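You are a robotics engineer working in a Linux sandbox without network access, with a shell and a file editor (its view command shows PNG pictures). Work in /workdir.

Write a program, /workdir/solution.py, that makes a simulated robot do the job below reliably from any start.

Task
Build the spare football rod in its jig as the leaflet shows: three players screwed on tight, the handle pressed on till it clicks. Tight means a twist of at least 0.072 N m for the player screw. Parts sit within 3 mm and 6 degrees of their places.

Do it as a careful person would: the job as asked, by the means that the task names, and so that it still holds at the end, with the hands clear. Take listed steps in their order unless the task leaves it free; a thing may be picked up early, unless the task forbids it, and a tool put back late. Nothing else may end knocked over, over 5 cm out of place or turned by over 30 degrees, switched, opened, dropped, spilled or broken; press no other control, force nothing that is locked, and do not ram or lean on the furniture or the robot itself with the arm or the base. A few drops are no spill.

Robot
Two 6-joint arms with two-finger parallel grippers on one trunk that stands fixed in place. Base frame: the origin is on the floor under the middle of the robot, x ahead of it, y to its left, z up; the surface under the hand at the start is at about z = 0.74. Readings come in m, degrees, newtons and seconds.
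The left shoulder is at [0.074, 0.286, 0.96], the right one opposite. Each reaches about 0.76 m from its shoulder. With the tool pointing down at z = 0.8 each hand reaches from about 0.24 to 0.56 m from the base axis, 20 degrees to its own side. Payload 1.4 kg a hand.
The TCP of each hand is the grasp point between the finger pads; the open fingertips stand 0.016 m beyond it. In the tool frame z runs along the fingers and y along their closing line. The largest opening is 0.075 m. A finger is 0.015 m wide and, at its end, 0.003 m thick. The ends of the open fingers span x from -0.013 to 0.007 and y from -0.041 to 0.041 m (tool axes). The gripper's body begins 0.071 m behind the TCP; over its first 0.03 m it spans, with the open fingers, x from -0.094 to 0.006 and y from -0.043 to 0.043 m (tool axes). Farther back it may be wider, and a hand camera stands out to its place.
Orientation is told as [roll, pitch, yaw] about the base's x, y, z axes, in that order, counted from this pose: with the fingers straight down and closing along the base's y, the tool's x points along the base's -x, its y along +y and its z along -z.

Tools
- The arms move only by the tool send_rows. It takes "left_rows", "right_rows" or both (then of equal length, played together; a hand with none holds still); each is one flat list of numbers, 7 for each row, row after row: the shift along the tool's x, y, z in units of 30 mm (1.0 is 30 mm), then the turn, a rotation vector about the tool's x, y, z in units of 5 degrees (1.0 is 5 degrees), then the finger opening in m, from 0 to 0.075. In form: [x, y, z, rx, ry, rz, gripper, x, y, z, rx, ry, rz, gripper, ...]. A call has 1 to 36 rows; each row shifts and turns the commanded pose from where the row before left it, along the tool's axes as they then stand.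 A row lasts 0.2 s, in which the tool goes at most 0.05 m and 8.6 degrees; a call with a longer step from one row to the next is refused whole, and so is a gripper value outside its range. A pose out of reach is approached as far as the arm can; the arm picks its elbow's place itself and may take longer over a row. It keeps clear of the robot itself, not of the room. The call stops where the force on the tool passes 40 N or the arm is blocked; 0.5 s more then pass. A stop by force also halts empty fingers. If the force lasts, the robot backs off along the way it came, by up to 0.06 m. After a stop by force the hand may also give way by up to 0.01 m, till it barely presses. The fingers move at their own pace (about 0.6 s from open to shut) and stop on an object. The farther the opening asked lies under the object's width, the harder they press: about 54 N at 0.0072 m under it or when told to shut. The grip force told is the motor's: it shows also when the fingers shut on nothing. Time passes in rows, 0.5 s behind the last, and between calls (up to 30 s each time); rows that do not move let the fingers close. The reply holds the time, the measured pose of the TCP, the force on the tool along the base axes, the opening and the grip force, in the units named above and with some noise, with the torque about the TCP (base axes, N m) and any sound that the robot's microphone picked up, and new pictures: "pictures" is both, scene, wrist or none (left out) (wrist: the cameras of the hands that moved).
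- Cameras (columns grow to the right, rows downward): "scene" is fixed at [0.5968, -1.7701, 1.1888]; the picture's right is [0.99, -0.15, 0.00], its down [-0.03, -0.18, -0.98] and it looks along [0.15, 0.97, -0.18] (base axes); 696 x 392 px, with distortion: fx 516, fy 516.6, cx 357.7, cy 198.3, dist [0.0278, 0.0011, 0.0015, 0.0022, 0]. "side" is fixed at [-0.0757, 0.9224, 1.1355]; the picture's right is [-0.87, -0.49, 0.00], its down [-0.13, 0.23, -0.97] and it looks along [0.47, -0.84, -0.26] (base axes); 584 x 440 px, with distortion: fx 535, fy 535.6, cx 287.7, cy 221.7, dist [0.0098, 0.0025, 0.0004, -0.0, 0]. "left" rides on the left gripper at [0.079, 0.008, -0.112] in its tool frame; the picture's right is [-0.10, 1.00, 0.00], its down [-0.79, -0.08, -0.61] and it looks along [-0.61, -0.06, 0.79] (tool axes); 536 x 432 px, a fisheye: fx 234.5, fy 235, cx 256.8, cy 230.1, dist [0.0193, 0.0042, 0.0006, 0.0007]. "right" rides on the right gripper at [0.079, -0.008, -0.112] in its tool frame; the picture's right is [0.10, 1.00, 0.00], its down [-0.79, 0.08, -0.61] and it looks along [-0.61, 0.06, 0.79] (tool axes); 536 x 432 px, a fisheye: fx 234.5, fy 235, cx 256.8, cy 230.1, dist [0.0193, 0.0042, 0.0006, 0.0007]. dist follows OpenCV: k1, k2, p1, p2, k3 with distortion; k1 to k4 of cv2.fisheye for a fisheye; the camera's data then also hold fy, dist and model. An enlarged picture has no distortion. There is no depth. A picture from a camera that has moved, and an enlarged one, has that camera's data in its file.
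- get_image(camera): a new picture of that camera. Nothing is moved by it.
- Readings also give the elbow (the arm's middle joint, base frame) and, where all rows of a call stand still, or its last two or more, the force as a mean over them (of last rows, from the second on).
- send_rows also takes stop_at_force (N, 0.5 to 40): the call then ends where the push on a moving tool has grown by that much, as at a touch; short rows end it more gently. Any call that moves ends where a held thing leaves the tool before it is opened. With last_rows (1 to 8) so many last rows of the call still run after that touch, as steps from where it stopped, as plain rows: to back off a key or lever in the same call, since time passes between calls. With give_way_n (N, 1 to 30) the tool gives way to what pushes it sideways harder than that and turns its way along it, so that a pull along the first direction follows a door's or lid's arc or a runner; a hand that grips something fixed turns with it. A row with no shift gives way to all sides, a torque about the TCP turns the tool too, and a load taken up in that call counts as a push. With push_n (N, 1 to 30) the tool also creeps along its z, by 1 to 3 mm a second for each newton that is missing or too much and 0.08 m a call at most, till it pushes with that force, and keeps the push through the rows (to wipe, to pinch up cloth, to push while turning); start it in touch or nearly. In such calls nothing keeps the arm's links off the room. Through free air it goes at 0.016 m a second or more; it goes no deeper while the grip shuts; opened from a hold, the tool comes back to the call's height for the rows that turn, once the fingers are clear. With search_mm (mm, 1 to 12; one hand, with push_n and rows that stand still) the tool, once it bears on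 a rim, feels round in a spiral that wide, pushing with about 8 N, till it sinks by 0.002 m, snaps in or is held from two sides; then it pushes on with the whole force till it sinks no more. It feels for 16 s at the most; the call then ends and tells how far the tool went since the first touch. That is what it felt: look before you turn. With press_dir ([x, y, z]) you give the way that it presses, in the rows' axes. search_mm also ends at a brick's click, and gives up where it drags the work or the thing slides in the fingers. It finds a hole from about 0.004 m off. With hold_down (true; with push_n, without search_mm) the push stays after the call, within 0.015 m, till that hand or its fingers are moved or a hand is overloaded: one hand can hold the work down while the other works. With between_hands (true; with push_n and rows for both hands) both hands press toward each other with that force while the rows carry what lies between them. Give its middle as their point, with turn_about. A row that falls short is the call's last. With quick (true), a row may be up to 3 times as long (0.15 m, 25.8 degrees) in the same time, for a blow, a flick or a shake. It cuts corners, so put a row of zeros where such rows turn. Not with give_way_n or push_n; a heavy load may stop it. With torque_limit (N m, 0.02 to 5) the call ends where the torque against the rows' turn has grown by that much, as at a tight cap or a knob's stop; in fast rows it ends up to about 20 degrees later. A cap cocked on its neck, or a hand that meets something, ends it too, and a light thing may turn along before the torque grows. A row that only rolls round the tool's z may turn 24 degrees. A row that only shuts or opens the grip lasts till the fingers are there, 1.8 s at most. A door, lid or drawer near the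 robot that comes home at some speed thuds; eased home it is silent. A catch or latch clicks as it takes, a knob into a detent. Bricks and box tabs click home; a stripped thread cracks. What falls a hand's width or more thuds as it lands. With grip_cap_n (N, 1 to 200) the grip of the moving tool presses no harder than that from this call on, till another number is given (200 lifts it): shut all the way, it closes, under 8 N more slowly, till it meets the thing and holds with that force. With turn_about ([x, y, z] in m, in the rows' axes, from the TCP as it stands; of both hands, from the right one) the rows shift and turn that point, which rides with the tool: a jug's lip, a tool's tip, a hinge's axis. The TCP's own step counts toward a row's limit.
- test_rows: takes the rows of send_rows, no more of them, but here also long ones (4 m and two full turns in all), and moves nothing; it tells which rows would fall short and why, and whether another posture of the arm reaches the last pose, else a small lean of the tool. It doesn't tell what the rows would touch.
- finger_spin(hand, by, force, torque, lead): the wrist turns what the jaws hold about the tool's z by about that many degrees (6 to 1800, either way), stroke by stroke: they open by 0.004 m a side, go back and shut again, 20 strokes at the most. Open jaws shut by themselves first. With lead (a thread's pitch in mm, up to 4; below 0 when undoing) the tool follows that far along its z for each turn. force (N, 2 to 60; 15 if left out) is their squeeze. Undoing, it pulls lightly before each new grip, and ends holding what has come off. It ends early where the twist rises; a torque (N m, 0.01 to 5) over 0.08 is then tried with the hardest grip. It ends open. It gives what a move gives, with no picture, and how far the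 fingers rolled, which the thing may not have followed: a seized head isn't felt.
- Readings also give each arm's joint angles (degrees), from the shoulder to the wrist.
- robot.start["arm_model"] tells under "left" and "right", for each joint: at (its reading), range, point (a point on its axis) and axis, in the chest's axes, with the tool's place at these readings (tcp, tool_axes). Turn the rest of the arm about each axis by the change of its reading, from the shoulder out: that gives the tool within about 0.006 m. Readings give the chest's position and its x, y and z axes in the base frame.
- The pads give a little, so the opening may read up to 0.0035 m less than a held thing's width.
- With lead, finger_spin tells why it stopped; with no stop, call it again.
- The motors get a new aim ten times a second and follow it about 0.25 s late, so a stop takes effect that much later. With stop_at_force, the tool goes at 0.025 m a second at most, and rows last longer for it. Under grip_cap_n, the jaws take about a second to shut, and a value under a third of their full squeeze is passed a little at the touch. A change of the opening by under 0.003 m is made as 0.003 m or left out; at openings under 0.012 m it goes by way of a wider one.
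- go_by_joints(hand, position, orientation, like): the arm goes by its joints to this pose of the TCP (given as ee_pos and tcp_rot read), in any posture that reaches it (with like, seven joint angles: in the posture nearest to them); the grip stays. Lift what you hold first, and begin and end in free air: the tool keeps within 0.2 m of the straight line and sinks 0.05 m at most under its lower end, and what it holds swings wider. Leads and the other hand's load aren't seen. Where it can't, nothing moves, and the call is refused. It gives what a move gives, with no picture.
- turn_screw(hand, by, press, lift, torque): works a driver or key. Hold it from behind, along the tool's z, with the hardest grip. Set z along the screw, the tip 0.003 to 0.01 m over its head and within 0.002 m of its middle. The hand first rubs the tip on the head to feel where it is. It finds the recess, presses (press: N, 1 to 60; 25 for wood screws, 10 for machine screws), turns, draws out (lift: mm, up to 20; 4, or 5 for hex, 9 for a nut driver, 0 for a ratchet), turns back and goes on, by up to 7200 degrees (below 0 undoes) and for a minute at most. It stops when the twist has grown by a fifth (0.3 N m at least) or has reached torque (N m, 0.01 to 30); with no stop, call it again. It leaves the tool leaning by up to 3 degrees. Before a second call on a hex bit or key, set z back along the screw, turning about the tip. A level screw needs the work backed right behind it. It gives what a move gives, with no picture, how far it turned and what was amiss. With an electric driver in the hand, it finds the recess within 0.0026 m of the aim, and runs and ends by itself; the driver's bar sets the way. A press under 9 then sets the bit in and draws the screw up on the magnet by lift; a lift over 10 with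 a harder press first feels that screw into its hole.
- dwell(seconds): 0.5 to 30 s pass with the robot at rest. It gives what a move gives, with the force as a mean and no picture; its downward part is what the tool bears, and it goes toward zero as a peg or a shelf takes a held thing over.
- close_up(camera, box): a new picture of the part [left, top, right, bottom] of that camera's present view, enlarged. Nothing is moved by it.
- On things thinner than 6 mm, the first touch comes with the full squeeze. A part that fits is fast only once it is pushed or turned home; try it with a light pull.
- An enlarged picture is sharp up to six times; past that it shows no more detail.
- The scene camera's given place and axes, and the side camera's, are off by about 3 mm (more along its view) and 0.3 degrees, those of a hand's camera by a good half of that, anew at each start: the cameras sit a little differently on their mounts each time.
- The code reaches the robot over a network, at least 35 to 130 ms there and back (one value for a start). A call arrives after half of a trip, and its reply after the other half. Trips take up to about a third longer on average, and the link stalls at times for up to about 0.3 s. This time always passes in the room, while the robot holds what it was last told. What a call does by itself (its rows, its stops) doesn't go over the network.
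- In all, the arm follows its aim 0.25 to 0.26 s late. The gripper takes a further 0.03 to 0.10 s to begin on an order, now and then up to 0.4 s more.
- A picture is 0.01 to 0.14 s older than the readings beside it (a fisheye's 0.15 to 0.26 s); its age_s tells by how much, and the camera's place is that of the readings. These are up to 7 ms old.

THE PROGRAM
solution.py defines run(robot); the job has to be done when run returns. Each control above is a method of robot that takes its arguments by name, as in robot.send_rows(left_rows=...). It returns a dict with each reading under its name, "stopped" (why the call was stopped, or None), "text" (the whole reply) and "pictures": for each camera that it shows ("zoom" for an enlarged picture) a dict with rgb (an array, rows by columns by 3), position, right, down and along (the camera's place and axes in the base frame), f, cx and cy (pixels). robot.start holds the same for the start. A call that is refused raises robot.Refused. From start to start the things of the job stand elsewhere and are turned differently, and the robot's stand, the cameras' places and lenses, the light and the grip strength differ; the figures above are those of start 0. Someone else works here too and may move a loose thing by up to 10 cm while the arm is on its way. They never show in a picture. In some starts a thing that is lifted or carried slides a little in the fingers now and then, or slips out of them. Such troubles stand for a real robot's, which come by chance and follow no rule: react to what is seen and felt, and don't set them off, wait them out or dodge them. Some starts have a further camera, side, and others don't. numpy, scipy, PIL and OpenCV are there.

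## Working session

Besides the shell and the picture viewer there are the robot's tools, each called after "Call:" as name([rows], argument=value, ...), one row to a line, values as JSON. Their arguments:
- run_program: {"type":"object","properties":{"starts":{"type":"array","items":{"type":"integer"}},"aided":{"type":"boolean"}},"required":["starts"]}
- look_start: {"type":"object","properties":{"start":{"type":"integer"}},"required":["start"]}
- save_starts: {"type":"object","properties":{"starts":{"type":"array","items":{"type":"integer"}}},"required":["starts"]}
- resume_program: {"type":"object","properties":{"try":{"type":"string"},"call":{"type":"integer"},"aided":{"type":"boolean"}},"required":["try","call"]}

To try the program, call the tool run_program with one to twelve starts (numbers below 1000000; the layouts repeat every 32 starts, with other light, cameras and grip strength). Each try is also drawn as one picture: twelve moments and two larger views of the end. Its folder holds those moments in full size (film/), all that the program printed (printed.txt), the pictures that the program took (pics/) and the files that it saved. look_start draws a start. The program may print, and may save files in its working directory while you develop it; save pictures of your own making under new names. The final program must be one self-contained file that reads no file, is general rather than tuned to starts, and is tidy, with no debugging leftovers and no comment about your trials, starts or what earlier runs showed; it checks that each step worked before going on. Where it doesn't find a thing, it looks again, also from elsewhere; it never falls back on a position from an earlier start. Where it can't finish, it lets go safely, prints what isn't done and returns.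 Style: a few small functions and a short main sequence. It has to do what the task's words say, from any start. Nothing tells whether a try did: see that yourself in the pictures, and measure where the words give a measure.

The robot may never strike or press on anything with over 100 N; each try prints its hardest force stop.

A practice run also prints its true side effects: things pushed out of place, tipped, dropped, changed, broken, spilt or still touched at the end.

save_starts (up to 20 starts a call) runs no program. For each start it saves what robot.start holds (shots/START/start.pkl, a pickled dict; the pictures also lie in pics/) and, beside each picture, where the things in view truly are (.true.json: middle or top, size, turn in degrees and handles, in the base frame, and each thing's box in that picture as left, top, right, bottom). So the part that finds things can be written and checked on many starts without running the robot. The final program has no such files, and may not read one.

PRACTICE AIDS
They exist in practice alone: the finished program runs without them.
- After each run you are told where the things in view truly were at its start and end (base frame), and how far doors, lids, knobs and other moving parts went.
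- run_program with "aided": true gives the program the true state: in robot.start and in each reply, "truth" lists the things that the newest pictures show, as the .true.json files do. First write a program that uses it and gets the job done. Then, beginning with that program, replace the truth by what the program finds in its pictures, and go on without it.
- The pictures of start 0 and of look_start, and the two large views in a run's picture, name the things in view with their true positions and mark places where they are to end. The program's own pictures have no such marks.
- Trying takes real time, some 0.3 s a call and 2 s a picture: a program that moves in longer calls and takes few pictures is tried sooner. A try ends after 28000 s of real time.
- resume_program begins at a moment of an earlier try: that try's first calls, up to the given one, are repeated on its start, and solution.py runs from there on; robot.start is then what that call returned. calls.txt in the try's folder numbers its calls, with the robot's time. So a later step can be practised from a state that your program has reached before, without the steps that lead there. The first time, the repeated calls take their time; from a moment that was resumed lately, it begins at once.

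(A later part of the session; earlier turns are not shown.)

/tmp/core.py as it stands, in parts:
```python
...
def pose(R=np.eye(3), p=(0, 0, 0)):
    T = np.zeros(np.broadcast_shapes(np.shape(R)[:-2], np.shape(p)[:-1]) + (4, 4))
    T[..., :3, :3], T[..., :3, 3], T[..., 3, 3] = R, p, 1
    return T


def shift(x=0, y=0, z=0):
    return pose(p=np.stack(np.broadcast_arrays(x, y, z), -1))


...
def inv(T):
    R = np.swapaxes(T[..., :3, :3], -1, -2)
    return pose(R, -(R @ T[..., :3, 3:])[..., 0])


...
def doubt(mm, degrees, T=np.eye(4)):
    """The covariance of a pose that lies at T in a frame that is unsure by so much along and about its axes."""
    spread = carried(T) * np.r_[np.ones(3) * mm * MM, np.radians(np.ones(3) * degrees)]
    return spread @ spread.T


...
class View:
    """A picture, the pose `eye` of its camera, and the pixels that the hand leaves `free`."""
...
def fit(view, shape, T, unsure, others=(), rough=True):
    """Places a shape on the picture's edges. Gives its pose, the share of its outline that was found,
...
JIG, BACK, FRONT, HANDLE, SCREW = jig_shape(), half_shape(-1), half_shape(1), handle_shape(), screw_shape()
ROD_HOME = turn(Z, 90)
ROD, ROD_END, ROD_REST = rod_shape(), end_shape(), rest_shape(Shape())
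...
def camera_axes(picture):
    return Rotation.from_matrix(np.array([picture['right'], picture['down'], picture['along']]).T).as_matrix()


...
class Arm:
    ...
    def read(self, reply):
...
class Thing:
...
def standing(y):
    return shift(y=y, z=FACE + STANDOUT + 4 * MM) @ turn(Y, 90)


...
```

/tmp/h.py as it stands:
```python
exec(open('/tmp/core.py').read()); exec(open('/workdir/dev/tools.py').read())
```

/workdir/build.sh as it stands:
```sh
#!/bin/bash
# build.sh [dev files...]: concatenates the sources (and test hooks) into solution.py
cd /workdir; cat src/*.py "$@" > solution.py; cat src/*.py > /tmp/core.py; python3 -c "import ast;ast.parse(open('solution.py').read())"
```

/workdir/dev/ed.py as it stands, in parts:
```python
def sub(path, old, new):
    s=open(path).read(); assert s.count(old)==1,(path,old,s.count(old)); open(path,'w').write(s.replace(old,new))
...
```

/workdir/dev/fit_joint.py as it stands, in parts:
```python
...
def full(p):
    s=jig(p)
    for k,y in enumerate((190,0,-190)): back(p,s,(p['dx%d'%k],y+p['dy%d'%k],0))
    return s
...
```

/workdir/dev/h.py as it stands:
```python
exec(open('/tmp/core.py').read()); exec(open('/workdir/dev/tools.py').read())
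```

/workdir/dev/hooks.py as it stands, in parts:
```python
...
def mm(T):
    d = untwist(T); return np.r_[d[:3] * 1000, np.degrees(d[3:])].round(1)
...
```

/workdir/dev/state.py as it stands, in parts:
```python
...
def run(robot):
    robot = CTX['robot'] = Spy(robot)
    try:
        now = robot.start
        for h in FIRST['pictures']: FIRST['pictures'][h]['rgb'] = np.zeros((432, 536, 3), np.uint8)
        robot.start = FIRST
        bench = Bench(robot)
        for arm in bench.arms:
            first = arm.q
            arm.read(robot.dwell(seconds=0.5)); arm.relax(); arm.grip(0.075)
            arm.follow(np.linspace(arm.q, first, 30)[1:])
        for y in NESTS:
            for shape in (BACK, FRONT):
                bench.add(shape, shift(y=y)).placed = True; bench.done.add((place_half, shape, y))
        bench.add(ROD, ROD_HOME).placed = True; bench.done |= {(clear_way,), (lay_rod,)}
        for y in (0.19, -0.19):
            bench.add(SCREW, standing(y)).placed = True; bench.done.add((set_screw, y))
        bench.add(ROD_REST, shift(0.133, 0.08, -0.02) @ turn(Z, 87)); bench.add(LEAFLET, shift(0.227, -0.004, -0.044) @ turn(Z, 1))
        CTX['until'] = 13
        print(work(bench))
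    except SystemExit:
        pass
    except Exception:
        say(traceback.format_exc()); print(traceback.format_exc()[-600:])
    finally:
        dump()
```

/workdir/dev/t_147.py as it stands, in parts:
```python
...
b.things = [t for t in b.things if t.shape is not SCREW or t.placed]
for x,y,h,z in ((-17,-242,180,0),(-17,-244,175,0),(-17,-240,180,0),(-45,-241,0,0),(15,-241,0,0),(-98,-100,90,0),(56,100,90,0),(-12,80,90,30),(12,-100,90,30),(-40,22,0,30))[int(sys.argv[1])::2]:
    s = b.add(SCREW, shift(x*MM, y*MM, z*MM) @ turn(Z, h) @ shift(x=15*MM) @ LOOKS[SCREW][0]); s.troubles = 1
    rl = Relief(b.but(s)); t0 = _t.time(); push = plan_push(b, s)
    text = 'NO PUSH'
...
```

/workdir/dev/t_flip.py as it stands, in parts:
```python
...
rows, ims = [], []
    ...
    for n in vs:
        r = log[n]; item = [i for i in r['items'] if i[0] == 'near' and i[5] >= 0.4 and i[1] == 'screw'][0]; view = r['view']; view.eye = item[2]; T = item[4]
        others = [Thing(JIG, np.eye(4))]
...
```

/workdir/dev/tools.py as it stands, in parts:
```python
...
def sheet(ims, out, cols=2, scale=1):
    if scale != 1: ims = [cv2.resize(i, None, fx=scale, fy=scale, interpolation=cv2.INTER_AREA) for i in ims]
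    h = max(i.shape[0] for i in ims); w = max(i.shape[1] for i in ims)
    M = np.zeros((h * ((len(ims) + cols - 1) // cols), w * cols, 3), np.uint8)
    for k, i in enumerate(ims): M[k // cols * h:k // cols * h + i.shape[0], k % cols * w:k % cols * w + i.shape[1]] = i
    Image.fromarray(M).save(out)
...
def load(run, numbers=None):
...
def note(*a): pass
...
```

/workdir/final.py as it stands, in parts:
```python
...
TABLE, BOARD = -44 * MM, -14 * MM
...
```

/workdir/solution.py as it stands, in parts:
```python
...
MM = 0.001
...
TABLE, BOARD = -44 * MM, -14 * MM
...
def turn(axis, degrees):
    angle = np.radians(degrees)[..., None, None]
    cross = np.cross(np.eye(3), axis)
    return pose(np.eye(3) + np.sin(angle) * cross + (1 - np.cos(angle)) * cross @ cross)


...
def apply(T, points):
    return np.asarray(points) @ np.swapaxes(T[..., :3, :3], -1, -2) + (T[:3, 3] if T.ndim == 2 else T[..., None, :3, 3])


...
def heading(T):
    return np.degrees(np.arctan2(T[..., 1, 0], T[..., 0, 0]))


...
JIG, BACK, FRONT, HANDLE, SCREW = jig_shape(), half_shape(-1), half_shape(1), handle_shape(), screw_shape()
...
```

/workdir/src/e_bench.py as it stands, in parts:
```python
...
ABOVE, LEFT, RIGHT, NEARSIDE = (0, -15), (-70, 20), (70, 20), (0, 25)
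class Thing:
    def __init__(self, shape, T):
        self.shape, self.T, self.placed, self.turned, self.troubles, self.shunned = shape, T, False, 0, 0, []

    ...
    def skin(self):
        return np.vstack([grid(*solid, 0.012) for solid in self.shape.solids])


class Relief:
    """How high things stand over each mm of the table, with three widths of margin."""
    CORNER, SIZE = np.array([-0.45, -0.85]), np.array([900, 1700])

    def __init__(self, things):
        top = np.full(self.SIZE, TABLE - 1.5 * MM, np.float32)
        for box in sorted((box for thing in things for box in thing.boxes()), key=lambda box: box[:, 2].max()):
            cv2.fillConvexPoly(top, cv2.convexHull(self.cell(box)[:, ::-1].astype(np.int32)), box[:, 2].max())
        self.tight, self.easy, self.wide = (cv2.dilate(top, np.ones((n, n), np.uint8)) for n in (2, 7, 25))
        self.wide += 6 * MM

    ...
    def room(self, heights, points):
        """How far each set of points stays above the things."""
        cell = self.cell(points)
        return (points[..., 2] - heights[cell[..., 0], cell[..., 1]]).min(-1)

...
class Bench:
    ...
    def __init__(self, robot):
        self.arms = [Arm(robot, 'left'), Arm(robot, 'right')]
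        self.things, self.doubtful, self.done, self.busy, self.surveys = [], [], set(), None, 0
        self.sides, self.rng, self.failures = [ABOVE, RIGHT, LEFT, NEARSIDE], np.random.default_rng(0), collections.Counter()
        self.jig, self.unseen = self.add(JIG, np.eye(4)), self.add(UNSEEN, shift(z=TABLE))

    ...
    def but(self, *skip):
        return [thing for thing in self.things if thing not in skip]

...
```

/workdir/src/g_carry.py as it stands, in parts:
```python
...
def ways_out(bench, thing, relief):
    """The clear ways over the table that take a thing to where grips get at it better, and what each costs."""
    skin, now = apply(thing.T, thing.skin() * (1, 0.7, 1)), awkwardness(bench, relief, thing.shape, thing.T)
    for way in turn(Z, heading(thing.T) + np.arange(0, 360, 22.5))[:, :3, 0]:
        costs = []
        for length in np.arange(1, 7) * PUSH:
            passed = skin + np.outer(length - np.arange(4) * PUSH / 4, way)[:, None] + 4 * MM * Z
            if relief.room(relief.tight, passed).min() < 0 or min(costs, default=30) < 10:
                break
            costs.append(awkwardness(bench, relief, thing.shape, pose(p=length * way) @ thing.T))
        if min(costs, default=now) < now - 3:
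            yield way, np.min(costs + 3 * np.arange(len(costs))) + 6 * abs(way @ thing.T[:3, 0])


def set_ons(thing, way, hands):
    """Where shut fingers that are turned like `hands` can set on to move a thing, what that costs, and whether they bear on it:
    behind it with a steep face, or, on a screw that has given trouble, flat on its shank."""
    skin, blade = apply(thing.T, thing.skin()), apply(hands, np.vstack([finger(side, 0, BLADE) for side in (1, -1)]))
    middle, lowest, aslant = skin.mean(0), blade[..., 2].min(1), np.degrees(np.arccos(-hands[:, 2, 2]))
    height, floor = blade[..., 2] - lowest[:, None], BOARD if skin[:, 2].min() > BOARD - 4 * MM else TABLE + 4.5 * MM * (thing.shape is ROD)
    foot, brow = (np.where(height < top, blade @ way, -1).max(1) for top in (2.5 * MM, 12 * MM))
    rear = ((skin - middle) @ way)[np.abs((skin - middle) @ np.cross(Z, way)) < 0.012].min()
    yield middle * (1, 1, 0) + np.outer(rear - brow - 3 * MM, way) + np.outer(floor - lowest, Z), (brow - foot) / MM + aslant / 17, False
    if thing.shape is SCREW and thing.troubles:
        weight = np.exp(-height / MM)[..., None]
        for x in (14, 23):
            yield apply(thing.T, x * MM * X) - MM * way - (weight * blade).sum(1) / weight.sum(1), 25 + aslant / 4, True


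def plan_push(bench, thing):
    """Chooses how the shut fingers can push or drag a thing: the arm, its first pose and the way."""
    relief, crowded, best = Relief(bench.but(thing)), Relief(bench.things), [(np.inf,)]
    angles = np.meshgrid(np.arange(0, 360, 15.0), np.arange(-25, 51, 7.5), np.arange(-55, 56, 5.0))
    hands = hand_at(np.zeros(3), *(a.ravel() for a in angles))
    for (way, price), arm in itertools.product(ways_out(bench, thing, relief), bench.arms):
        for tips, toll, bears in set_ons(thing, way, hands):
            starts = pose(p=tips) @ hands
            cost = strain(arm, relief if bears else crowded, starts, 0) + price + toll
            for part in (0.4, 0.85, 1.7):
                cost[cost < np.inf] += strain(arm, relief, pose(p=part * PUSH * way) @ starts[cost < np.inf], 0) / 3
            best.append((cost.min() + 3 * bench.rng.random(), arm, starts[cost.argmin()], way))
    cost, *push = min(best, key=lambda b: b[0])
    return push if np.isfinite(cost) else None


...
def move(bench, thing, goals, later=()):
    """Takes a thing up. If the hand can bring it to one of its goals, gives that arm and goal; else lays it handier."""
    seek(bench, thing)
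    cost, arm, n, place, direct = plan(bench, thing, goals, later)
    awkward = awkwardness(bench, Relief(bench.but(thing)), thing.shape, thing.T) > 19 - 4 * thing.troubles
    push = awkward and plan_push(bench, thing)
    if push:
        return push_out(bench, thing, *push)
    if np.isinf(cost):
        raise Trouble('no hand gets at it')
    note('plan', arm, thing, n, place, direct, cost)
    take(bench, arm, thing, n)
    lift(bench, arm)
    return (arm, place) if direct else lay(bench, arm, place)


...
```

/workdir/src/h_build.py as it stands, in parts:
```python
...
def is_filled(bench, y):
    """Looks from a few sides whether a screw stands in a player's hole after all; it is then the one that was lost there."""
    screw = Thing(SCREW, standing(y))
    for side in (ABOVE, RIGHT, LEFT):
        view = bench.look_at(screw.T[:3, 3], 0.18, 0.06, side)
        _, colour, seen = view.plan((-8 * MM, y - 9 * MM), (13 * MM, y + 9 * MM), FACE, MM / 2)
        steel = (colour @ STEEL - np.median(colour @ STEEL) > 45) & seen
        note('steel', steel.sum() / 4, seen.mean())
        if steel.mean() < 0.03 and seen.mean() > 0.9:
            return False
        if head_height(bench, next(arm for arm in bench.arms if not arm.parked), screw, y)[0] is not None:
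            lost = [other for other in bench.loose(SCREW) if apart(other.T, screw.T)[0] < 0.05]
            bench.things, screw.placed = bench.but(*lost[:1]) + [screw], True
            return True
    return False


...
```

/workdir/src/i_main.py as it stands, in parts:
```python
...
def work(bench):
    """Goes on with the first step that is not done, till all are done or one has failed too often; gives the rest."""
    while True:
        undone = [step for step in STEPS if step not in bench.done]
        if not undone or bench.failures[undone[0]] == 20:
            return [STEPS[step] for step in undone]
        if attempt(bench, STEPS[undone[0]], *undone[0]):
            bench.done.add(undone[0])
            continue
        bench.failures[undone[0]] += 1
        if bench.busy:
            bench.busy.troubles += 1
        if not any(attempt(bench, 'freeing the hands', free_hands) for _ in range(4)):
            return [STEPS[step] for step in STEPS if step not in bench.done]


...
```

View /tmp/a.png

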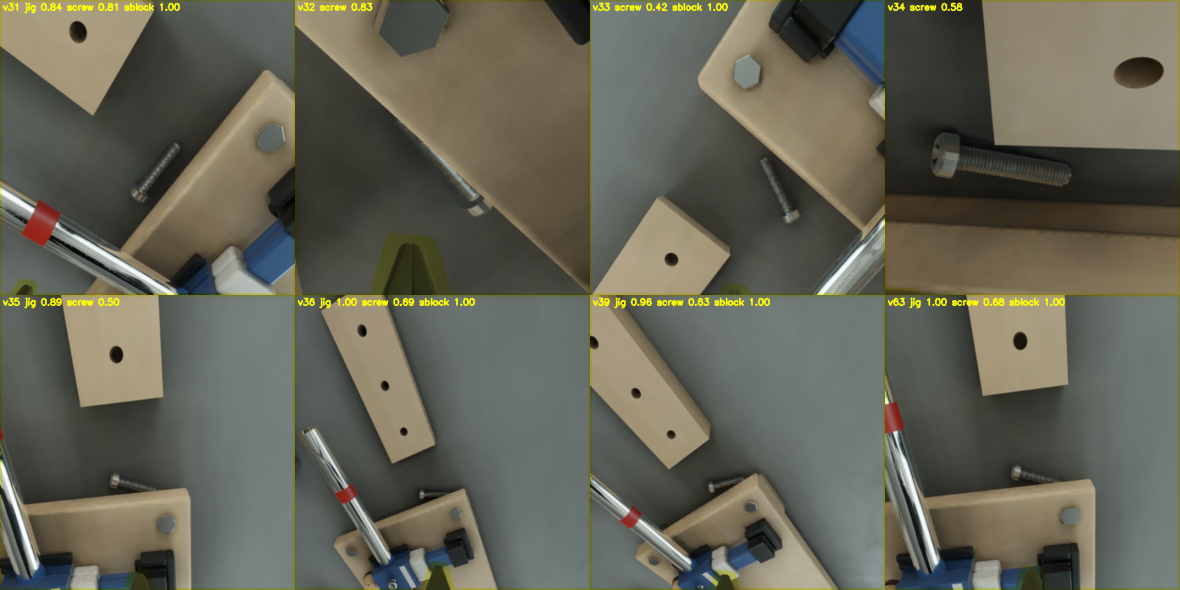

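```bash
cd /workdir; sed -i 's/i\[5\] >= 0.4 and/i[5] >= 0.39 and/' dev/t_flip.py; python3 dev/t_flip.py 0 2>&1; python3 - <<'E'
exec(open('/workdir/dev/h.py').read())
d=[pickle.load(open('/tmp/flip%d.pkl'%k,'rb')) for k in (0,1)]
r=np.array(d[0][0]+d[1][0]); ims=d[0][1]+d[1][1]
print(len(r), len(ims), np.percentile(r[:,1]-r[:,0],[5,25,50,75,90,95,99]))
sheet(ims[:20],'/tmp/a.png',5)
E
```

```text
431 121 [-0.244 -0.155 -0.087 -0.02   0.034  0.075  0.171]
```

View /tmp/a.png

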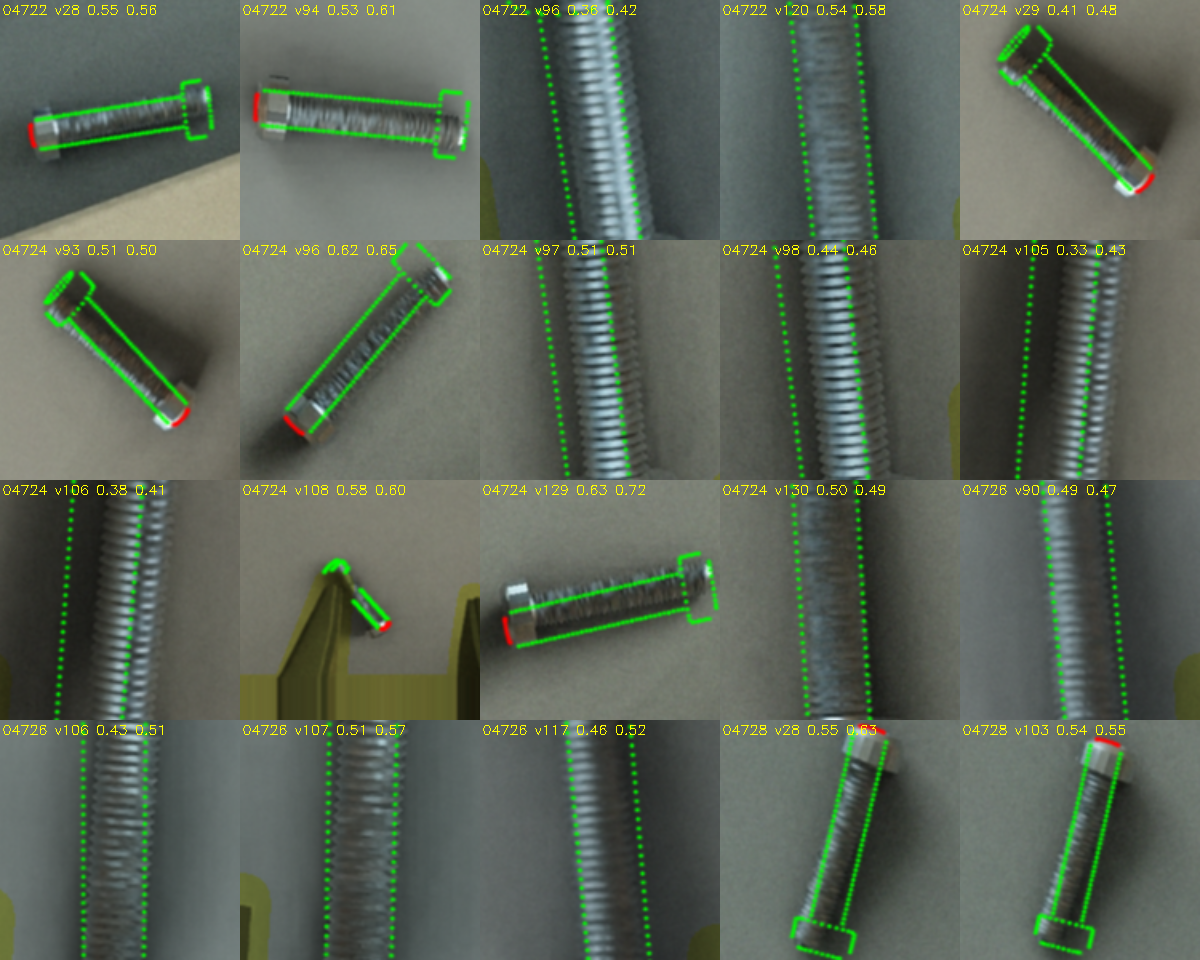

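```bash
cd /workdir; python3 - <<'E'
exec(open('/workdir/dev/ed.py').read())
g='src/g_carry.py'; e='src/e_bench.py'
sub(e, '''    """How high things stand over each mm of the table, with three widths of margin."""''', '''    """How high things stand over each mm of the table, with three widths of margin. What begins `over` a height is left out."""''')
sub(e, '''    def __init__(self, things):
        top = np.full(self.SIZE, TABLE - 1.5 * MM, np.float32)
        for box in sorted((box for thing in things for box in thing.boxes()), key=lambda box: box[:, 2].max()):
''', '''    def __init__(self, things, over=np.inf):
        top = np.full(self.SIZE, TABLE - 1.5 * MM, np.float32)
        boxes = [box for thing in things for box in thing.boxes() if box[:, 2].min() < over]
        for box in sorted(boxes, key=lambda box: box[:, 2].max()):
''')
sub(g, '''    for way in turn(Z, heading(thing.T) + np.arange(0, 360, 22.5))[:, :3, 0]:
        costs = []
''', '''    ground = Relief(bench.but(thing), skin[:, 2].max() + 2 * MM)
    for way in turn(Z, heading(thing.T) + np.arange(0, 360, 22.5))[:, :3, 0]:
        costs = []
''')
sub(g, "if relief.room(relief.tight, passed).min() < 0", "if ground.room(ground.tight, passed).min() < 0")
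sub(g, "def set_ons(thing, way, hands):", "def set_ons(thing, way, hands, drag):")
sub(g, "behind it with a steep face, or, on a screw that has given trouble, flat on its shank.", "behind it with a steep face, or, to `drag` a screw, flat on top of it.")
sub(g, "    if thing.shape is SCREW and thing.troubles:\n", "    if drag:\n")
sub(g, "for x in (14, 23):", "for x in (2, 10, 17, 24):")
sub(g, "25 + aslant / 4, True", "25 + aslant / 4 + abs(x - 14) / 4, True")
sub(g, "def plan_push(bench, thing):", "def plan_push(bench, thing, drag=False):")
sub(g, "in set_ons(thing, way, hands):", "in set_ons(thing, way, hands, drag):")
sub(g, "push = awkward and plan_push(bench, thing)", "push = awkward and plan_push(bench, thing, thing.shape is SCREW and (np.isinf(cost) or thing.troubles > 1))")
E
./build.sh; cp dev/final_v9.py solution.py; python3 - <<'E'
s=open('/workdir/dev/t_147.py').read()
a=s.index('for x,y,h,z in'); b=s.index('[int(sys.argv[1])')
s=s[:a]+'for x,y,h,z in ((-17,-242,180,0),(-47,-242,165,0),(-29,-249,157,0),(-47,-238,175,0),(-60,-225,-100,0),(56,100,90,0),(12,-100,90,30),(-98,-100,0,0),(-70,-100,180,0),(58,-100,180,0),(60,-150,120,0),(-3,-250,200,0))'+s[b:]
s=s.replace('plan_push(b, s)','plan_push(b, s, True)')
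open('/workdir/dev/t_147.py','w').write(s)
E
(python3 dev/t_147.py 0 & python3 dev/t_147.py 1; wait)
```

```text
-17 -242 180 0 awk 30 right [-12. -40. 135.] tip [ -57. -242.  -41.] way -0 8s
-47 -242 165 0 awk 30 right [-12.   5.  -0.] tip [ -52. -239.  -39.] way -150 8s
-47 -238 175 0 awk 30 NO PUSH 8s
-29 -249 157 0 awk 30 right [-35. -15.  90.] tip [ -18. -244.  -40.] way 180 9s
56 100 90 0 awk 30 NO PUSH 6s
-60 -225 -100 0 awk 14 left [  10.    5. -150.] tip [ -60. -247.  -41.] way -168 6s
12 -100 90 30 awk 30 NO PUSH 5s
-98 -100 0 0 awk 30 left [  3.  10. -90.] tip [ -95. -100.  -39.] way 135 10s
-70 -100 180 0 awk 30 NO PUSH 10s
58 -100 180 0 awk 30 NO PUSH 9s
60 -150 120 0 awk 30 left [-27.   5. -90.] tip [  59. -154.  -37.] way 75 7s
-3 -250 200 0 awk 11 right [-27. -25.  90.] tip [ -18. -250.  -38.] way -93 5s
```

```bash
cd /workdir; python3 - <<'E'
exec(open('/workdir/dev/ed.py').read())
g='src/g_carry.py'
sub(g, '''    ground = Relief(bench.but(thing), skin[:, 2].max() + 2 * MM)
''', '''    covered = relief.room(relief.tight, skin + 4 * MM * Z) < 0
    ground = Relief(bench.but(thing), skin[:, 2].max() + 2 * MM) if covered else relief
''')
sub(g, '''    """The clear ways over the table that take a thing to where grips get at it better, and what each costs."""''',
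'''    """The clear ways over the table that take a thing to where grips get at it better, and what each costs.
    Only a thing that lies under another may pass under one."""''')
sub(g, '''        for x in (2, 10, 17, 24):
            yield apply(thing.T, x * MM * X) - MM * way - (weight * blade).sum(1) / weight.sum(1), 25 + aslant / 4 + abs(x - 14) / 4, True
''', '''        for x, ahead, toll in ((17, -1, 25), (10, -1, 25), (24, -1, 27), (2, -1, 28), (2, 2, 35)):
            yield apply(thing.T, x * MM * X) + ahead * MM * way - (weight * blade).sum(1) / weight.sum(1), toll + aslant / 4, True
''')
E
./build.sh; (python3 dev/t_147.py 0 & python3 dev/t_147.py 1; wait); ./build.sh dev/hooks.py dev/state.py; sed -i 's/bench.failures\[undone\[0\]\] == 20/bench.failures[undone[0]] == 7/' solution.py
```

```text
-17 -242 180 0 awk 30 right [-12.  15. -60.] tip [ -30. -244.  -40.] way -158 6s
-47 -242 165 0 awk 30 right [-12.   5.  -0.] tip [ -52. -239.  -39.] way -150 10s
-29 -249 157 0 awk 30 right [-35. -15.  90.] tip [ -18. -244.  -40.] way 180 9s
-47 -238 175 0 awk 30 right [-12.   5.  -0.] tip [ -47. -239.  -39.] way -140 11s
-60 -225 -100 0 awk 14 right [ -5.   5. -60.] tip [ -62. -250.  -41.] way -168 8s
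56 100 90 0 awk 30 left [  2.   0. -90.] tip [ 57. 105. -39.] way 68 6s
12 -100 90 30 awk 30 left [10. -5. 90.] tip [  14. -101.   -9.] way -0 7s
-98 -100 0 0 awk 30 left [  3.  10. -90.] tip [-95. -98. -39.] way -135 12s
-70 -100 180 0 awk 30 NO PUSH 12s
60 -150 120 0 awk 30 left [-27.   5. -90.] tip [  59. -154.  -37.] way 75 8s
58 -100 180 0 awk 30 NO PUSH 10s
-3 -250 200 0 awk 11 left [ -5.  30. -90.] tip [ -17. -256.  -40.] way -93 5s
```

Call:
resume_program(try="056_start147", call=837, aided=true)

```text
start 147: the program ran to its end; ended at 1739 s after 262 calls; force stops 0; side effects: none; picture: runs/059_start147/film.png
truly, at the start (base frame, m): drilled steel rod middle [0.627, 0.241, 0.762], turned 87.0 degrees; player back half middle [0.311, 0.501, 0.749], turned 2.0 degrees; player front half middle [0.368, 0.015, 0.747], turned 171.0 degrees; player back half middle [0.343, 0.384, 0.749], turned -74.0 degrees; player front half middle [0.343, -0.104, 0.747], turned -127.0 degrees; player back half middle [0.353, 0.226, 0.749], turned -8.0 degrees; player front half middle [0.444, -0.313, 0.747], turned 178.0 degrees; player screw middle [0.457, -0.06, 0.743], turned 137.0 degrees; player screw middle [0.313, 0.039, 0.743], turned 141.0 degrees; player screw middle [0.732, -0.091, 0.743], turned 159.0 degrees; rod handle middle [0.552, -0.167, 0.756], turned -91.0 degrees; screw block middle [0.435, -0.14, 0.75], turned -90.0 degrees; electric cross screwdriver middle [0.55, -0.291, 0.899], turned 0.0 degrees; way bar (green end pushed in: it drives in; red: o middle [0.55, -0.295, 0.848], slid to 0.005 (shut -0.005, open 0.005); electric cross screwdriver shaft middle [0.55, -0.29, 0.795], turned to -0.0 degrees (shut 0.0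, open 360.0); tool block middle [0.55, -0.29, 0.775], turned 0.0 degrees
truly, at the end (base frame, m): drilled steel rod middle [0.495, 0.16, 0.784], turned 4.0 degrees; player back half middle [0.475, 0.191, 0.779], turned -90.0 degrees; player front half middle [0.474, 0.381, 0.791], turned -90.0 degrees; player back half middle [0.475, 0.381, 0.779], turned -90.0 degrees; player front half middle [0.476, 0.001, 0.791], turned -90.0 degrees; player back half middle [0.475, 0.0, 0.779], turned -90.0 degrees; player front half middle [0.475, 0.19, 0.791], turned -90.0 degrees; player screw middle [0.495, 0.191, 0.791], turned -155.0 degrees; rod handle middle [0.552, -0.167, 0.756], turned -91.0 degrees; rod rest middle [0.626, 0.241, 0.751], turned -93.0 degrees; spare rod leaflet middle [0.82, 0.189, 0.873], turned -89.0 degrees; screw block middle [0.435, -0.143, 0.75], turned -90.0 degrees; cross screwdriver middle [0.498, 0.594, 0.755], turned -2.0 degrees; electric cross screwdriver middle [0.55, -0.291, 0.899], turned 0.0 degrees; way bar (green end pushed in: it drives in; red: o middle [0.55, -0.295, 0.848], slid to 0.005 (shut -0.005, open 0.005)
truly, parts that move: way bar (green end pushed in: it drives in; red: o slides from -5 (shut) to 5 (open) mm: 5 at the start, 5 to 5 on the way, 5 at the end; electric cross screwdriver shaft turns from 0 (shut) to 360 (open) degrees: -0 at the start, -0 to -0 on the way, -0 at the end
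setting the middle screw: the fingers did not shut on it
```

```bash
cd /workdir; cp dev/final_v9.py solution.py; grep -E "TROUBLE|STOPPED|STEP|PLAN|PUSH|END|steel|near screw|width|grip off" runs/059_start147/notes.txt | cut -c1-200 | head -50
```

```text
[10] STEP 0 finding the jig clock 1300.2 1310.1
[46] STEP 1 finding the parts clock 1343.9 1366.3
[96] v28 near screw 0.81 (-16.0 -242.0 -39.2 | 0.0 4.4 180.0) moved [ 1.   0.   0.1 -0.3 -0.   4. ]
[96] STEP 12 setting the middle screw clock 1455.5 1464.4
[99] v29 near screw 0.91 (-14.9 -242.3 -39.2 | 0.0 4.3 177.9) moved [-1.5 -0.4 -0.1  0.2  0.   0. ]
[99] PUSH OUT right (-16.2 -242.7 -39.3 | -0.0 4.4 177.5) (-27.9 -243.5 -24.1 | 15.3 -12.1 -63.3) [-0.94 -0.34  0.  ]
[103] v30 near screw 0.00 (-29.8 -260.8 -39.2 | 0.0 4.3 153.5) moved [ 12.7  18.6   1.1   1.9  -0.  -23.9]
[114] v31 near screw 0.87 (-20.2 -242.8 -39.2 | 0.0 4.3 177.5) moved [-19.1  -9.3  -1.4   0.   -0.    0. ]
[114] PUSH OUT right (-18.4 -243.3 -39.1 | -0.0 4.4 177.0) (-37.0 -243.1 -24.0 | 5.6 -27.4 -2.6) [-0.94 -0.33  0.  ]
[129] v33 near screw 0.83 (-49.6 -240.1 -39.2 | -0.0 4.3 -3.0) moved [ 11.1 -10.5   0.4 -13.8  -0.1 179.5]
[129] PUSH OUT right (-49.6 -240.1 -39.2 | -0.0 4.3 -3.0) (-41.7 -243.2 -24.3 | 20.4 -11.7 -49.3) [-0.94 -0.33  0.  ]
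[144] v35 near screw 0.93 (-20.4 -244.4 -39.2 | 0.0 4.3 175.9) moved [  48.     5.9    4.    13.6    0.1 -179.5]
[144] PUSH OUT right (-20.4 -244.4 -39.2 | 0.0 4.3 175.9) (-39.2 -243.6 -24.1 | 5.6 -27.4 -2.6) [-0.76 -0.65  0.  ]
[159] v37 near screw 0.92 (-29.1 -272.9 -39.2 | 0.0 4.3 174.7) moved [-9.5 11.2 -1.   0.1 -0.   0. ]
[159] PLAN 19.1 right screw (-29.1 -272.9 -39.2 | 0.0 4.3 174.7) grip (14.5 2.7 13.1 | 4.4 -10.0 -90.8) 0.039 to (-147.5 -153.0 -39.2 | 0.0 4.3 60.0) False
[173] grip off [ 0.2 -1.1 -2.   0.1 -0.5  0.2] q [ 29.  52.  80.  43.  10. -51.]
[175] width 0.0028
[175] TROUBLE setting the middle screw the fingers did not shut on it
[178] STEP 112 setting the middle screw clock 1455.5 1608.3
[184] steel 2.0 1.0
[189] v41 near screw 0.90 (-38.5 -270.0 -39.2 | 0.0 4.3 174.5) moved [11.3 -1.4 -1.2  0.  -0.   0. ]
[189] PLAN 20.0 left screw (-38.5 -270.0 -39.2 | 0.0 4.3 174.5) grip (28.2 -0.0 13.9 | 0.0 -30.7 180.0) 0.013 to (-147.5 -183.0 -39.2 | 0.0 4.3 60.0) False
[200] grip off [-0.8  0.1  0.3  0.6  0.4 -0.2] q [-50.  55.  78.  23.  24. -37.]
[202] width 0.0023
[214] v44 near screw 0.93 (-151.5 -180.0 -39.2 | 0.0 4.3 60.0) moved [0.6 5.  0.  0.  0.  0. ]
[214] PLAN 0.5 left screw (-151.4 -179.6 -39.2 | 0.2 4.3 62.4) grip (0.6 0.0 12.4 | 0.0 26.3 180.0) 0.021 to (0.0 0.0 45.0 | 180.0 66.0 -60.0) True
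[218] v45 near screw 0.98 (-152.8 -181.2 -39.2 | -0.0 4.3 58.4) moved [-2.   0.4 -0.1  0.1 -0.  -4. ]
[220] v46 near screw 0.99 (-152.0 -181.7 -39.2 | -0.0 4.3 60.6) moved [-0.4 -0.4 -0.  -0.2  0.  -0. ]
[223] grip off [ 2.6 -0.3 -5.2 -0.6  0.4 -0. ] q [-58.  59.  75.  60.  21.  61.]
[224] width 0.0077
[262] END gap 0.004462905567020106
[262] STEP 13 tightening the left screw clock 1738.5 1648.0
```

```bash
cd /workdir; python3 - <<'E'
exec(open('/workdir/dev/ed.py').read())
g='src/g_carry.py'
sub(g, '''        weight = np.exp(-height / MM)[..., None]
''', '''        weight, rubbing = np.exp(-height / MM)[..., None], 15 * (way @ thing.T[:3, 0]) ** 2
''')
sub(g, "toll + aslant / 4, True", "toll + rubbing + aslant / 4, True")
sub(g, "to `drag` a screw, flat on top of it.", "to `drag` a screw, flat on top of it, so that it rolls.")
E
./build.sh; python3 - <<'E'
exec(open('/workdir/dev/h.py').read())
import json
d=json.load(open('/workdir/runs/056_start146/pics/559_zoom.json')); d['rgb']=np.array(Image.open('/workdir/runs/056_start146/pics/559_zoom.png').convert('RGB'))
y=-0.19
obj=np.array([(17,-15,14),(17,15,14),(-22,15,14),(-22,-15,14)])*MM+y*Y
px=np.array([(170+70/4,380+415/4),(170+460/4,380+452/4),(170+556/4,380+48/4),(170+85/4,380-8/4)])
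K=np.array([[d['f'],0,d['cx']],[0,d['f'],d['cy']],[0,0,1]])
eye0=pose(camera_axes(d), np.array(d['position'])-(0.495,0.141,0.784)); E0=inv(eye0)
ok,rv,tv=cv2.solvePnP(obj,px,K,None,Rotation.from_matrix(E0[:3,:3]).as_rotvec().copy(),E0[:3,3].copy(),True)
view=View(d,inv(pose(Rotation.from_rotvec(rv.ravel()).as_matrix(),tv.ravel())))
S=Thing(SCREW,standing(y)); T=shift(y=y)
for _ in range(2): T,share,_=fit(view,FRONT,T,doubt(3,3),[S])
print('front',share); off=T@shift(y=-y)
others=[Thing(shape, off @ P) for shape, P in ((FRONT, shift(y=y)), (BACK, shift(y=y)), (ROD, ROD_HOME))]
for aside in (0.15,0.6):
    seen,share,_=fit(view,SCREW,off@S.T,doubt((2,aside,aside),(0.1,0.5,0.5)),others); print(aside,share,mm(inv(off@S.T)@seen))
E
python3 dev/mkfresh.py 147 "(0.19,)"; sed -i "s/CTX\['until'\] = 13/CTX['until'] = 12; bench.failures[set_screw, -0.19] = 1/" dev/state.py; ./build.sh dev/hooks.py dev/state.py
```

```text
front 0.8695652173913043
0.15 0.4489795918367347 [ 0.7  0.1 -0.  -0.   0.   0. ]
0.6 0.8541666666666666 [ 0.2  1.2 -0.   0.   0.  -0. ]
```

Call:
resume_program(try="056_start147", call=837, aided=true)

```text
start 147: the program ran to its end; ended at 1473 s after 103 calls; force stops 0; side effects: none; picture: runs/060_start147/film.png
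truly, at the start (base frame, m): drilled steel rod middle [0.627, 0.241, 0.762], turned 87.0 degrees; player back half middle [0.311, 0.501, 0.749], turned 2.0 degrees; player front half middle [0.368, 0.015, 0.747], turned 171.0 degrees; player back half middle [0.343, 0.384, 0.749], turned -74.0 degrees; player front half middle [0.343, -0.104, 0.747], turned -127.0 degrees; player back half middle [0.353, 0.226, 0.749], turned -8.0 degrees; player front half middle [0.444, -0.313, 0.747], turned 178.0 degrees; player screw middle [0.457, -0.06, 0.743], turned 137.0 degrees; player screw middle [0.313, 0.039, 0.743], turned 141.0 degrees; player screw middle [0.732, -0.091, 0.743], turned 159.0 degrees; rod handle middle [0.552, -0.167, 0.756], turned -91.0 degrees; screw block middle [0.435, -0.14, 0.75], turned -90.0 degrees; electric cross screwdriver middle [0.55, -0.291, 0.899], turned 0.0 degrees; way bar (green end pushed in: it drives in; red: o middle [0.55, -0.295, 0.848], slid to 0.005 (shut -0.005, open 0.005); electric cross screwdriver shaft middle [0.55, -0.29, 0.795], turned to -0.0 degrees (shut 0.0, open 360.0); tool block middle [0.55, -0.29, 0.775], turned 0.0 degrees
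truly, at the end (base frame, m): drilled steel rod middle [0.495, 0.16, 0.784], turned 3.0 degrees; player back half middle [0.475, 0.191, 0.779], turned -90.0 degrees; player front half middle [0.475, 0.381, 0.791], turned -90.0 degrees; player back half middle [0.475, 0.381, 0.779], turned -90.0 degrees; player front half middle [0.475, 0.001, 0.791], turned -89.0 degrees; player back half middle [0.475, 0.001, 0.779], turned -90.0 degrees; player front half middle [0.475, 0.191, 0.791], turned -90.0 degrees; player screw middle [0.463, -0.052, 0.743], turned -74.0 degrees; player screw middle [0.495, 0.001, 0.791], turned 108.0 degrees; rod handle middle [0.552, -0.167, 0.756], turned -91.0 degrees; screw block middle [0.435, -0.14, 0.75], turned -90.0 degrees; rod rest middle [0.626, 0.241, 0.751], turned -93.0 degrees; electric cross screwdriver middle [0.55, -0.291, 0.899], turned 0.0 degrees; way bar (green end pushed in: it drives in; red: o middle [0.55, -0.295, 0.848], slid to 0.005 (shut -0.005, open 0.005); electric cross screwdriver shaft middle [0.55, -0.29, 0.795], turned to -0.0 degrees (shut 0.0, open 360.0); tool block middle [0.55, -0.29, 0.775], turned 0.0 degrees
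truly, parts that move: way bar (green end pushed in: it drives in; red: o slides from -5 (shut) to 5 (open) mm: 5 at the start, 5 to 5 on the way, 5 at the end; electric cross screwdriver shaft turns from 0 (shut) to 360 (open) degrees: -0 at the start, -0 to -0 on the way, -0 at the end
```

```bash
cd /workdir; cp dev/final_v9.py solution.py; tail -12 runs/060_start147/notes.txt | cut -c1-180
```

```text
[90] block (-60.7 -331.4 -24.8 | -0.1 -0.1 0.1) 0.9929824561403509
[96] v28 fix jig 0.97 (-0.9 0.7 -2.6 | -0.1 -0.2 0.0) moved [-0.9  0.7 -2.6 -0.1 -0.2  0. ]
[96] v28 near screw 0.79 (-15.5 -242.0 -39.2 | 0.0 4.4 180.0) moved [ 0.5 -0.   0.  -0.3 -0.   4. ]
[96] v28 refine screw 0.83 (-16.4 -242.7 -39.3 | -0.2 4.3 177.6) moved [ 0.9  0.7 -0.   0.  -0.  -2.4]
[99] v29 near screw 0.37 (36.2 -448.6 -39.2 | 0.0 4.3 168.0) moved [0.9 2.8 0.1 0.  0.  0. ]
[99] STEP 11 setting the right screw clock 1457.0 1468.8
[102] v30 fix jig 0.90 (0.1 -0.9 -0.5 | -0.1 0.1 0.2) moved [ 0.1 -0.9 -0.5 -0.1  0.1  0.2]
[102] steel 65.25 1.0
[103] v31 fix jig 0.91 (0.1 -0.0 -0.1 | -0.0 0.1 -0.0) moved [ 0.1 -0.  -0.1 -0.   0.1 -0. ]
[103] v31 refine front 0.69 (1.5 -187.6 -1.9 | 0.3 -0.6 0.5) moved [ 1.5  2.4 -1.9  0.3 -0.6  0.5]
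[103] v31 refine screw 0.71 (1.6 -188.2 19.9 | 22.3 89.3 22.7) moved [ 2.4  1.8  1.6 -0.5 -0.6  0.3]
[103] STEP 12 setting the middle screw clock 1457.0 1472.5
```

```bash
cd /workdir; cp -r src dev/src_v10; ./build.sh; python3 strip.py && python3 wrap.py final.py && cp final.py solution.py && cp final.py dev/final_v10.py; python3 -m pyflakes solution.py 2>&1 | head; python3 -c "exec(open('solution.py').read())"; grep -n "note(\|open(\|pickle" solution.py; diff dev/final_v9.py solution.py
```

```text
undefined set()
2144 lines; >120: 54 >130: 22
[]
python3.13: No module named pyflakes
835c835,836
<     """How high things stand over each mm of the table, with three widths of margin."""
---
>     """How high things stand over each mm of the table, with three widths of margin. What begins `over` a height is left
>     out."""
838c839
<     def __init__(self, things):
---
>     def __init__(self, things, over=np.inf):
840c841,842
<         for box in sorted((box for thing in things for box in thing.boxes()), key=lambda box: box[:, 2].max()):
---
>         boxes = [box for thing in things for box in thing.boxes() if box[:, 2].min() < over]
>         for box in sorted(boxes, key=lambda box: box[:, 2].max()):
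875c877,878
<         self.sides, self.rng = [ABOVE, RIGHT, LEFT, NEARSIDE], np.random.default_rng(0)
---
>         self.sides, self.rng, self.failures = ([ABOVE, RIGHT, LEFT, NEARSIDE],
>                                                np.random.default_rng(0), collections.Counter())
1427c1430,1431
<     """Finds a thing at or near its old place; one that lies on the jig may lie aslant."""
---
>     """Finds a thing at or near its old place. One that lies on the jig may lie aslant, and a screw that is seen
>     at a flat angle is ranged by its size."""
1430a1435
>         height = 0.1 if unit(view.eye[:3, 3] - thing.T[:3, 3])[2] > 0.55 else 3
1432c1437
<                 and refine(bench, view, thing, doubt((5, 5, 0.1), (0.1, 0.1, 4), shift(x=-15 * MM)), least=0.64))
---
>                 and refine(bench, view, thing, doubt((5, 5, height), (0.1, 0.1, 4), shift(x=-15 * MM)), least=0.64))
1488c1493
<         if np.greater(apart(planned, thing.T), (0.013, 15)).any():
---
>         if np.greater(apart(planned, thing.T), (0.013 + 0.004 * thing.troubles, 15)).any():
1555c1560,1561
<     """The clear ways over the table that take a thing to where grips get at it better, and what each costs."""
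---
>     """The clear ways over the table that take a thing to where grips get at it better, and what each costs.
>     Only a thing that lies under another may pass under one."""
1556a1563,1564
>     covered = relief.room(relief.tight, skin + 4 * MM * Z) < 0
>     ground = Relief(bench.but(thing), skin[:, 2].max() + 2 * MM) if covered else relief
1561c1569
<             if relief.room(relief.tight, passed).min() < 0 or min(costs, default=30) < 10:
---
>             if ground.room(ground.tight, passed).min() < 0 or min(costs, default=30) < 10:
1568,1570c1576,1596
< def plan_push(bench, thing):
<     """Chooses how the shut fingers can push a thing, with a steep face: the arm, its first pose and the way."""
<     relief, crowded, skin = Relief(bench.but(thing)), Relief(bench.things), apply(thing.T, thing.skin())
---
> def set_ons(thing, way, hands, drag):
>     """Where shut fingers that are turned like `hands` can set on to move a thing, what that costs, and whether they
>     bear on it: behind it with a steep face, or, to `drag` a screw, flat on top of it, so that it rolls."""
>     skin, blade = apply(thing.T, thing.skin()), apply(hands, np.vstack([finger(side, 0, BLADE) for side in (1, -1)]))
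>     middle, lowest, aslant = skin.mean(0), blade[..., 2].min(1), np.degrees(np.arccos(-hands[:, 2, 2]))
>     height, floor = (blade[..., 2] - lowest[:, None], BOARD if skin[:, 2].min() > BOARD - 4 * MM
>                      else TABLE + 4.5 * MM * (thing.shape is ROD))
>     foot, brow = (np.where(height < top, blade @ way, -1).max(1) for top in (2.5 * MM, 12 * MM))
>     rear = ((skin - middle) @ way)[np.abs((skin - middle) @ np.cross(Z, way)) < 0.012].min()
>     yield (middle * (1, 1, 0) + np.outer(rear - brow - 3 * MM, way) + np.outer(floor - lowest, Z),
>            (brow - foot) / MM + aslant / 17, False)
>     if drag:
>         weight, rubbing = np.exp(-height / MM)[..., None], 15 * (way @ thing.T[:3, 0]) ** 2
>         for x, ahead, toll in ((17, -1, 25), (10, -1, 25), (24, -1, 27), (2, -1, 28), (2, 2, 35)):
>             yield (apply(thing.T, x * MM * X) + ahead * MM * way - (weight * blade).sum(1) / weight.sum(1),
>                    toll + rubbing + aslant / 4, True)
> 
> 
> def plan_push(bench, thing, drag=False):
>     """Chooses how the shut fingers can push or drag a thing: the arm, its first pose and the way."""
>     relief, crowded, best = Relief(bench.but(thing)), Relief(bench.things), [(np.inf,)]
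1572,1582c1598,1602
<     yaw, tilt, lean = (a.ravel() for a in angles)
<     middle, best, hands = skin.mean(0), [(np.inf,)], hand_at(np.zeros(3), yaw, tilt, lean)
<     blade = apply(hands, np.vstack([finger(side, 0, BLADE) for side in (1, -1)]))
<     height, floor = blade[..., 2] - blade[..., 2].min(1, keepdims=True), TABLE + 4.5 * MM * (thing.shape is ROD)
<     for way, price in ways_out(bench, thing, relief):
<         foot, brow = (np.where(height < top, blade @ way, -1).max(1) for top in (2.5 * MM, 12 * MM))
<         rear = ((skin - middle) @ way)[np.abs((skin - middle) @ np.cross(Z, way)) < 0.012].min()
<         starts = pose(p=middle * (1, 1, 0) + np.outer(rear - brow - 3 * MM, way)
<                       + np.outer(floor - blade[..., 2].min(1), Z)) @ hands
<         for arm in bench.arms:
<             cost = strain(arm, crowded, starts, 0) + price + (brow - foot) / MM + (np.abs(tilt) + np.abs(lean)) / 20
---
>     hands = hand_at(np.zeros(3), *(a.ravel() for a in angles))
>     for (way, price), arm in itertools.product(ways_out(bench, thing, relief), bench.arms):
>         for tips, toll, bears in set_ons(thing, way, hands, drag):
>             starts = pose(p=tips) @ hands
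>             cost = strain(arm, relief if bears else crowded, starts, 0) + price + toll
1609c1629
<     push = awkward and plan_push(bench, thing)
---
>     push = awkward and plan_push(bench, thing, thing.shape is SCREW and (np.isinf(cost) or thing.troubles > 1))
1949c1969
<     for higher in (0, 6, 12, -5):
---
>     for higher, aside in itertools.product((0, 6, 12, -5), (0.15, 0.6)):
1951c1971
<         seen, share, _ = fit(view, SCREW, guess, doubt((2, 0.15, 0.15), (0.1, 0.5, 0.5)), others)
---
>         seen, share, _ = fit(view, SCREW, guess, doubt((2, aside, aside), (0.1, 0.5, 0.5)), others)
1957a1978,1998
> def standing(y):
>     return shift(y=y, z=FACE + STANDOUT + 4 * MM) @ turn(Y, 90)
> 
> 
> def is_filled(bench, y):
>     """Looks from a few sides whether a screw stands in a player's hole after all; it is then the one that was lost
>     there."""
>     screw = Thing(SCREW, standing(y))
>     for side in (ABOVE, RIGHT, LEFT):
>         view = bench.look_at(screw.T[:3, 3], 0.18, 0.06, side)
>         _, colour, seen = view.plan((-8 * MM, y - 9 * MM), (13 * MM, y + 9 * MM), FACE, MM / 2)
>         steel = (colour @ STEEL - np.median(colour @ STEEL) > 45) & seen
>         if steel.mean() < 0.03 and seen.mean() > 0.9:
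>             return False
>         if head_height(bench, next(arm for arm in bench.arms if not arm.parked), screw, y)[0] is not None:
>             lost = [other for other in bench.loose(SCREW) if apart(other.T, screw.T)[0] < 0.05]
>             bench.things, screw.placed = bench.but(*lost[:1]) + [screw], True
>             return True
>     return False
> 
> 
1958a2000,2001
>     if bench.failures[set_screw, y] and is_filled(bench, y):
>         return
1965c2008
<     let_go(arm, shift(y=y, z=FACE + STANDOUT + 4 * MM) @ turn(Y, 90))
---
>     let_go(arm, standing(y))
1969c2012
<         raise Trouble('no screw stands in the hole')
---
>         raise Trouble('no screw shows in the hole')
2134d2176
<     failures = collections.Counter()
2137c2179
<         if not undone or failures[undone[0]] == 12:
---
>         if not undone or bench.failures[undone[0]] == 20:
2142c2184
<         failures[undone[0]] += 1
---
>         bench.failures[undone[0]] += 1
```

```bash
cd /workdir; python3 - <<'E'
exec(open('/workdir/dev/ed.py').read())
g='src/g_carry.py'; e='src/e_bench.py'; h='src/h_build.py'
sub(e, "        self.sides, self.rng, self.failures = [ABOVE, RIGHT, LEFT, NEARSIDE], np.random.default_rng(0), collections.Counter()\n",
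 "        self.sides, self.rng = [ABOVE, RIGHT, LEFT, NEARSIDE], np.random.default_rng(0)\n        self.failures = collections.Counter()\n")
sub(e, "with three widths of margin. What begins `over` a height is left out.", "with three widths of margin.\n    What begins `over` a height is left out.")
sub(g, "    height, floor = blade[..., 2] - lowest[:, None], BOARD if", "    height = blade[..., 2] - lowest[:, None]\n    floor = BOARD if")
sub(h, "Looks from a few sides whether a screw stands in a player's hole after all; it is then the one that was lost there.", "Looks from a few sides whether a screw stands in a player's hole; it is then the one that was lost there.")
E
rm -r dev/src_v10; cp -r src dev/src_v10; ./build.sh; python3 strip.py && python3 wrap.py final.py && cp final.py solution.py && cp final.py dev/final_v10.py; python3 -c "exec(open('solution.py').read())"; grep -c "note(" solution.py
```

```text
undefined set()
2147 lines; >120: 50 >130: 21
[]
0
```

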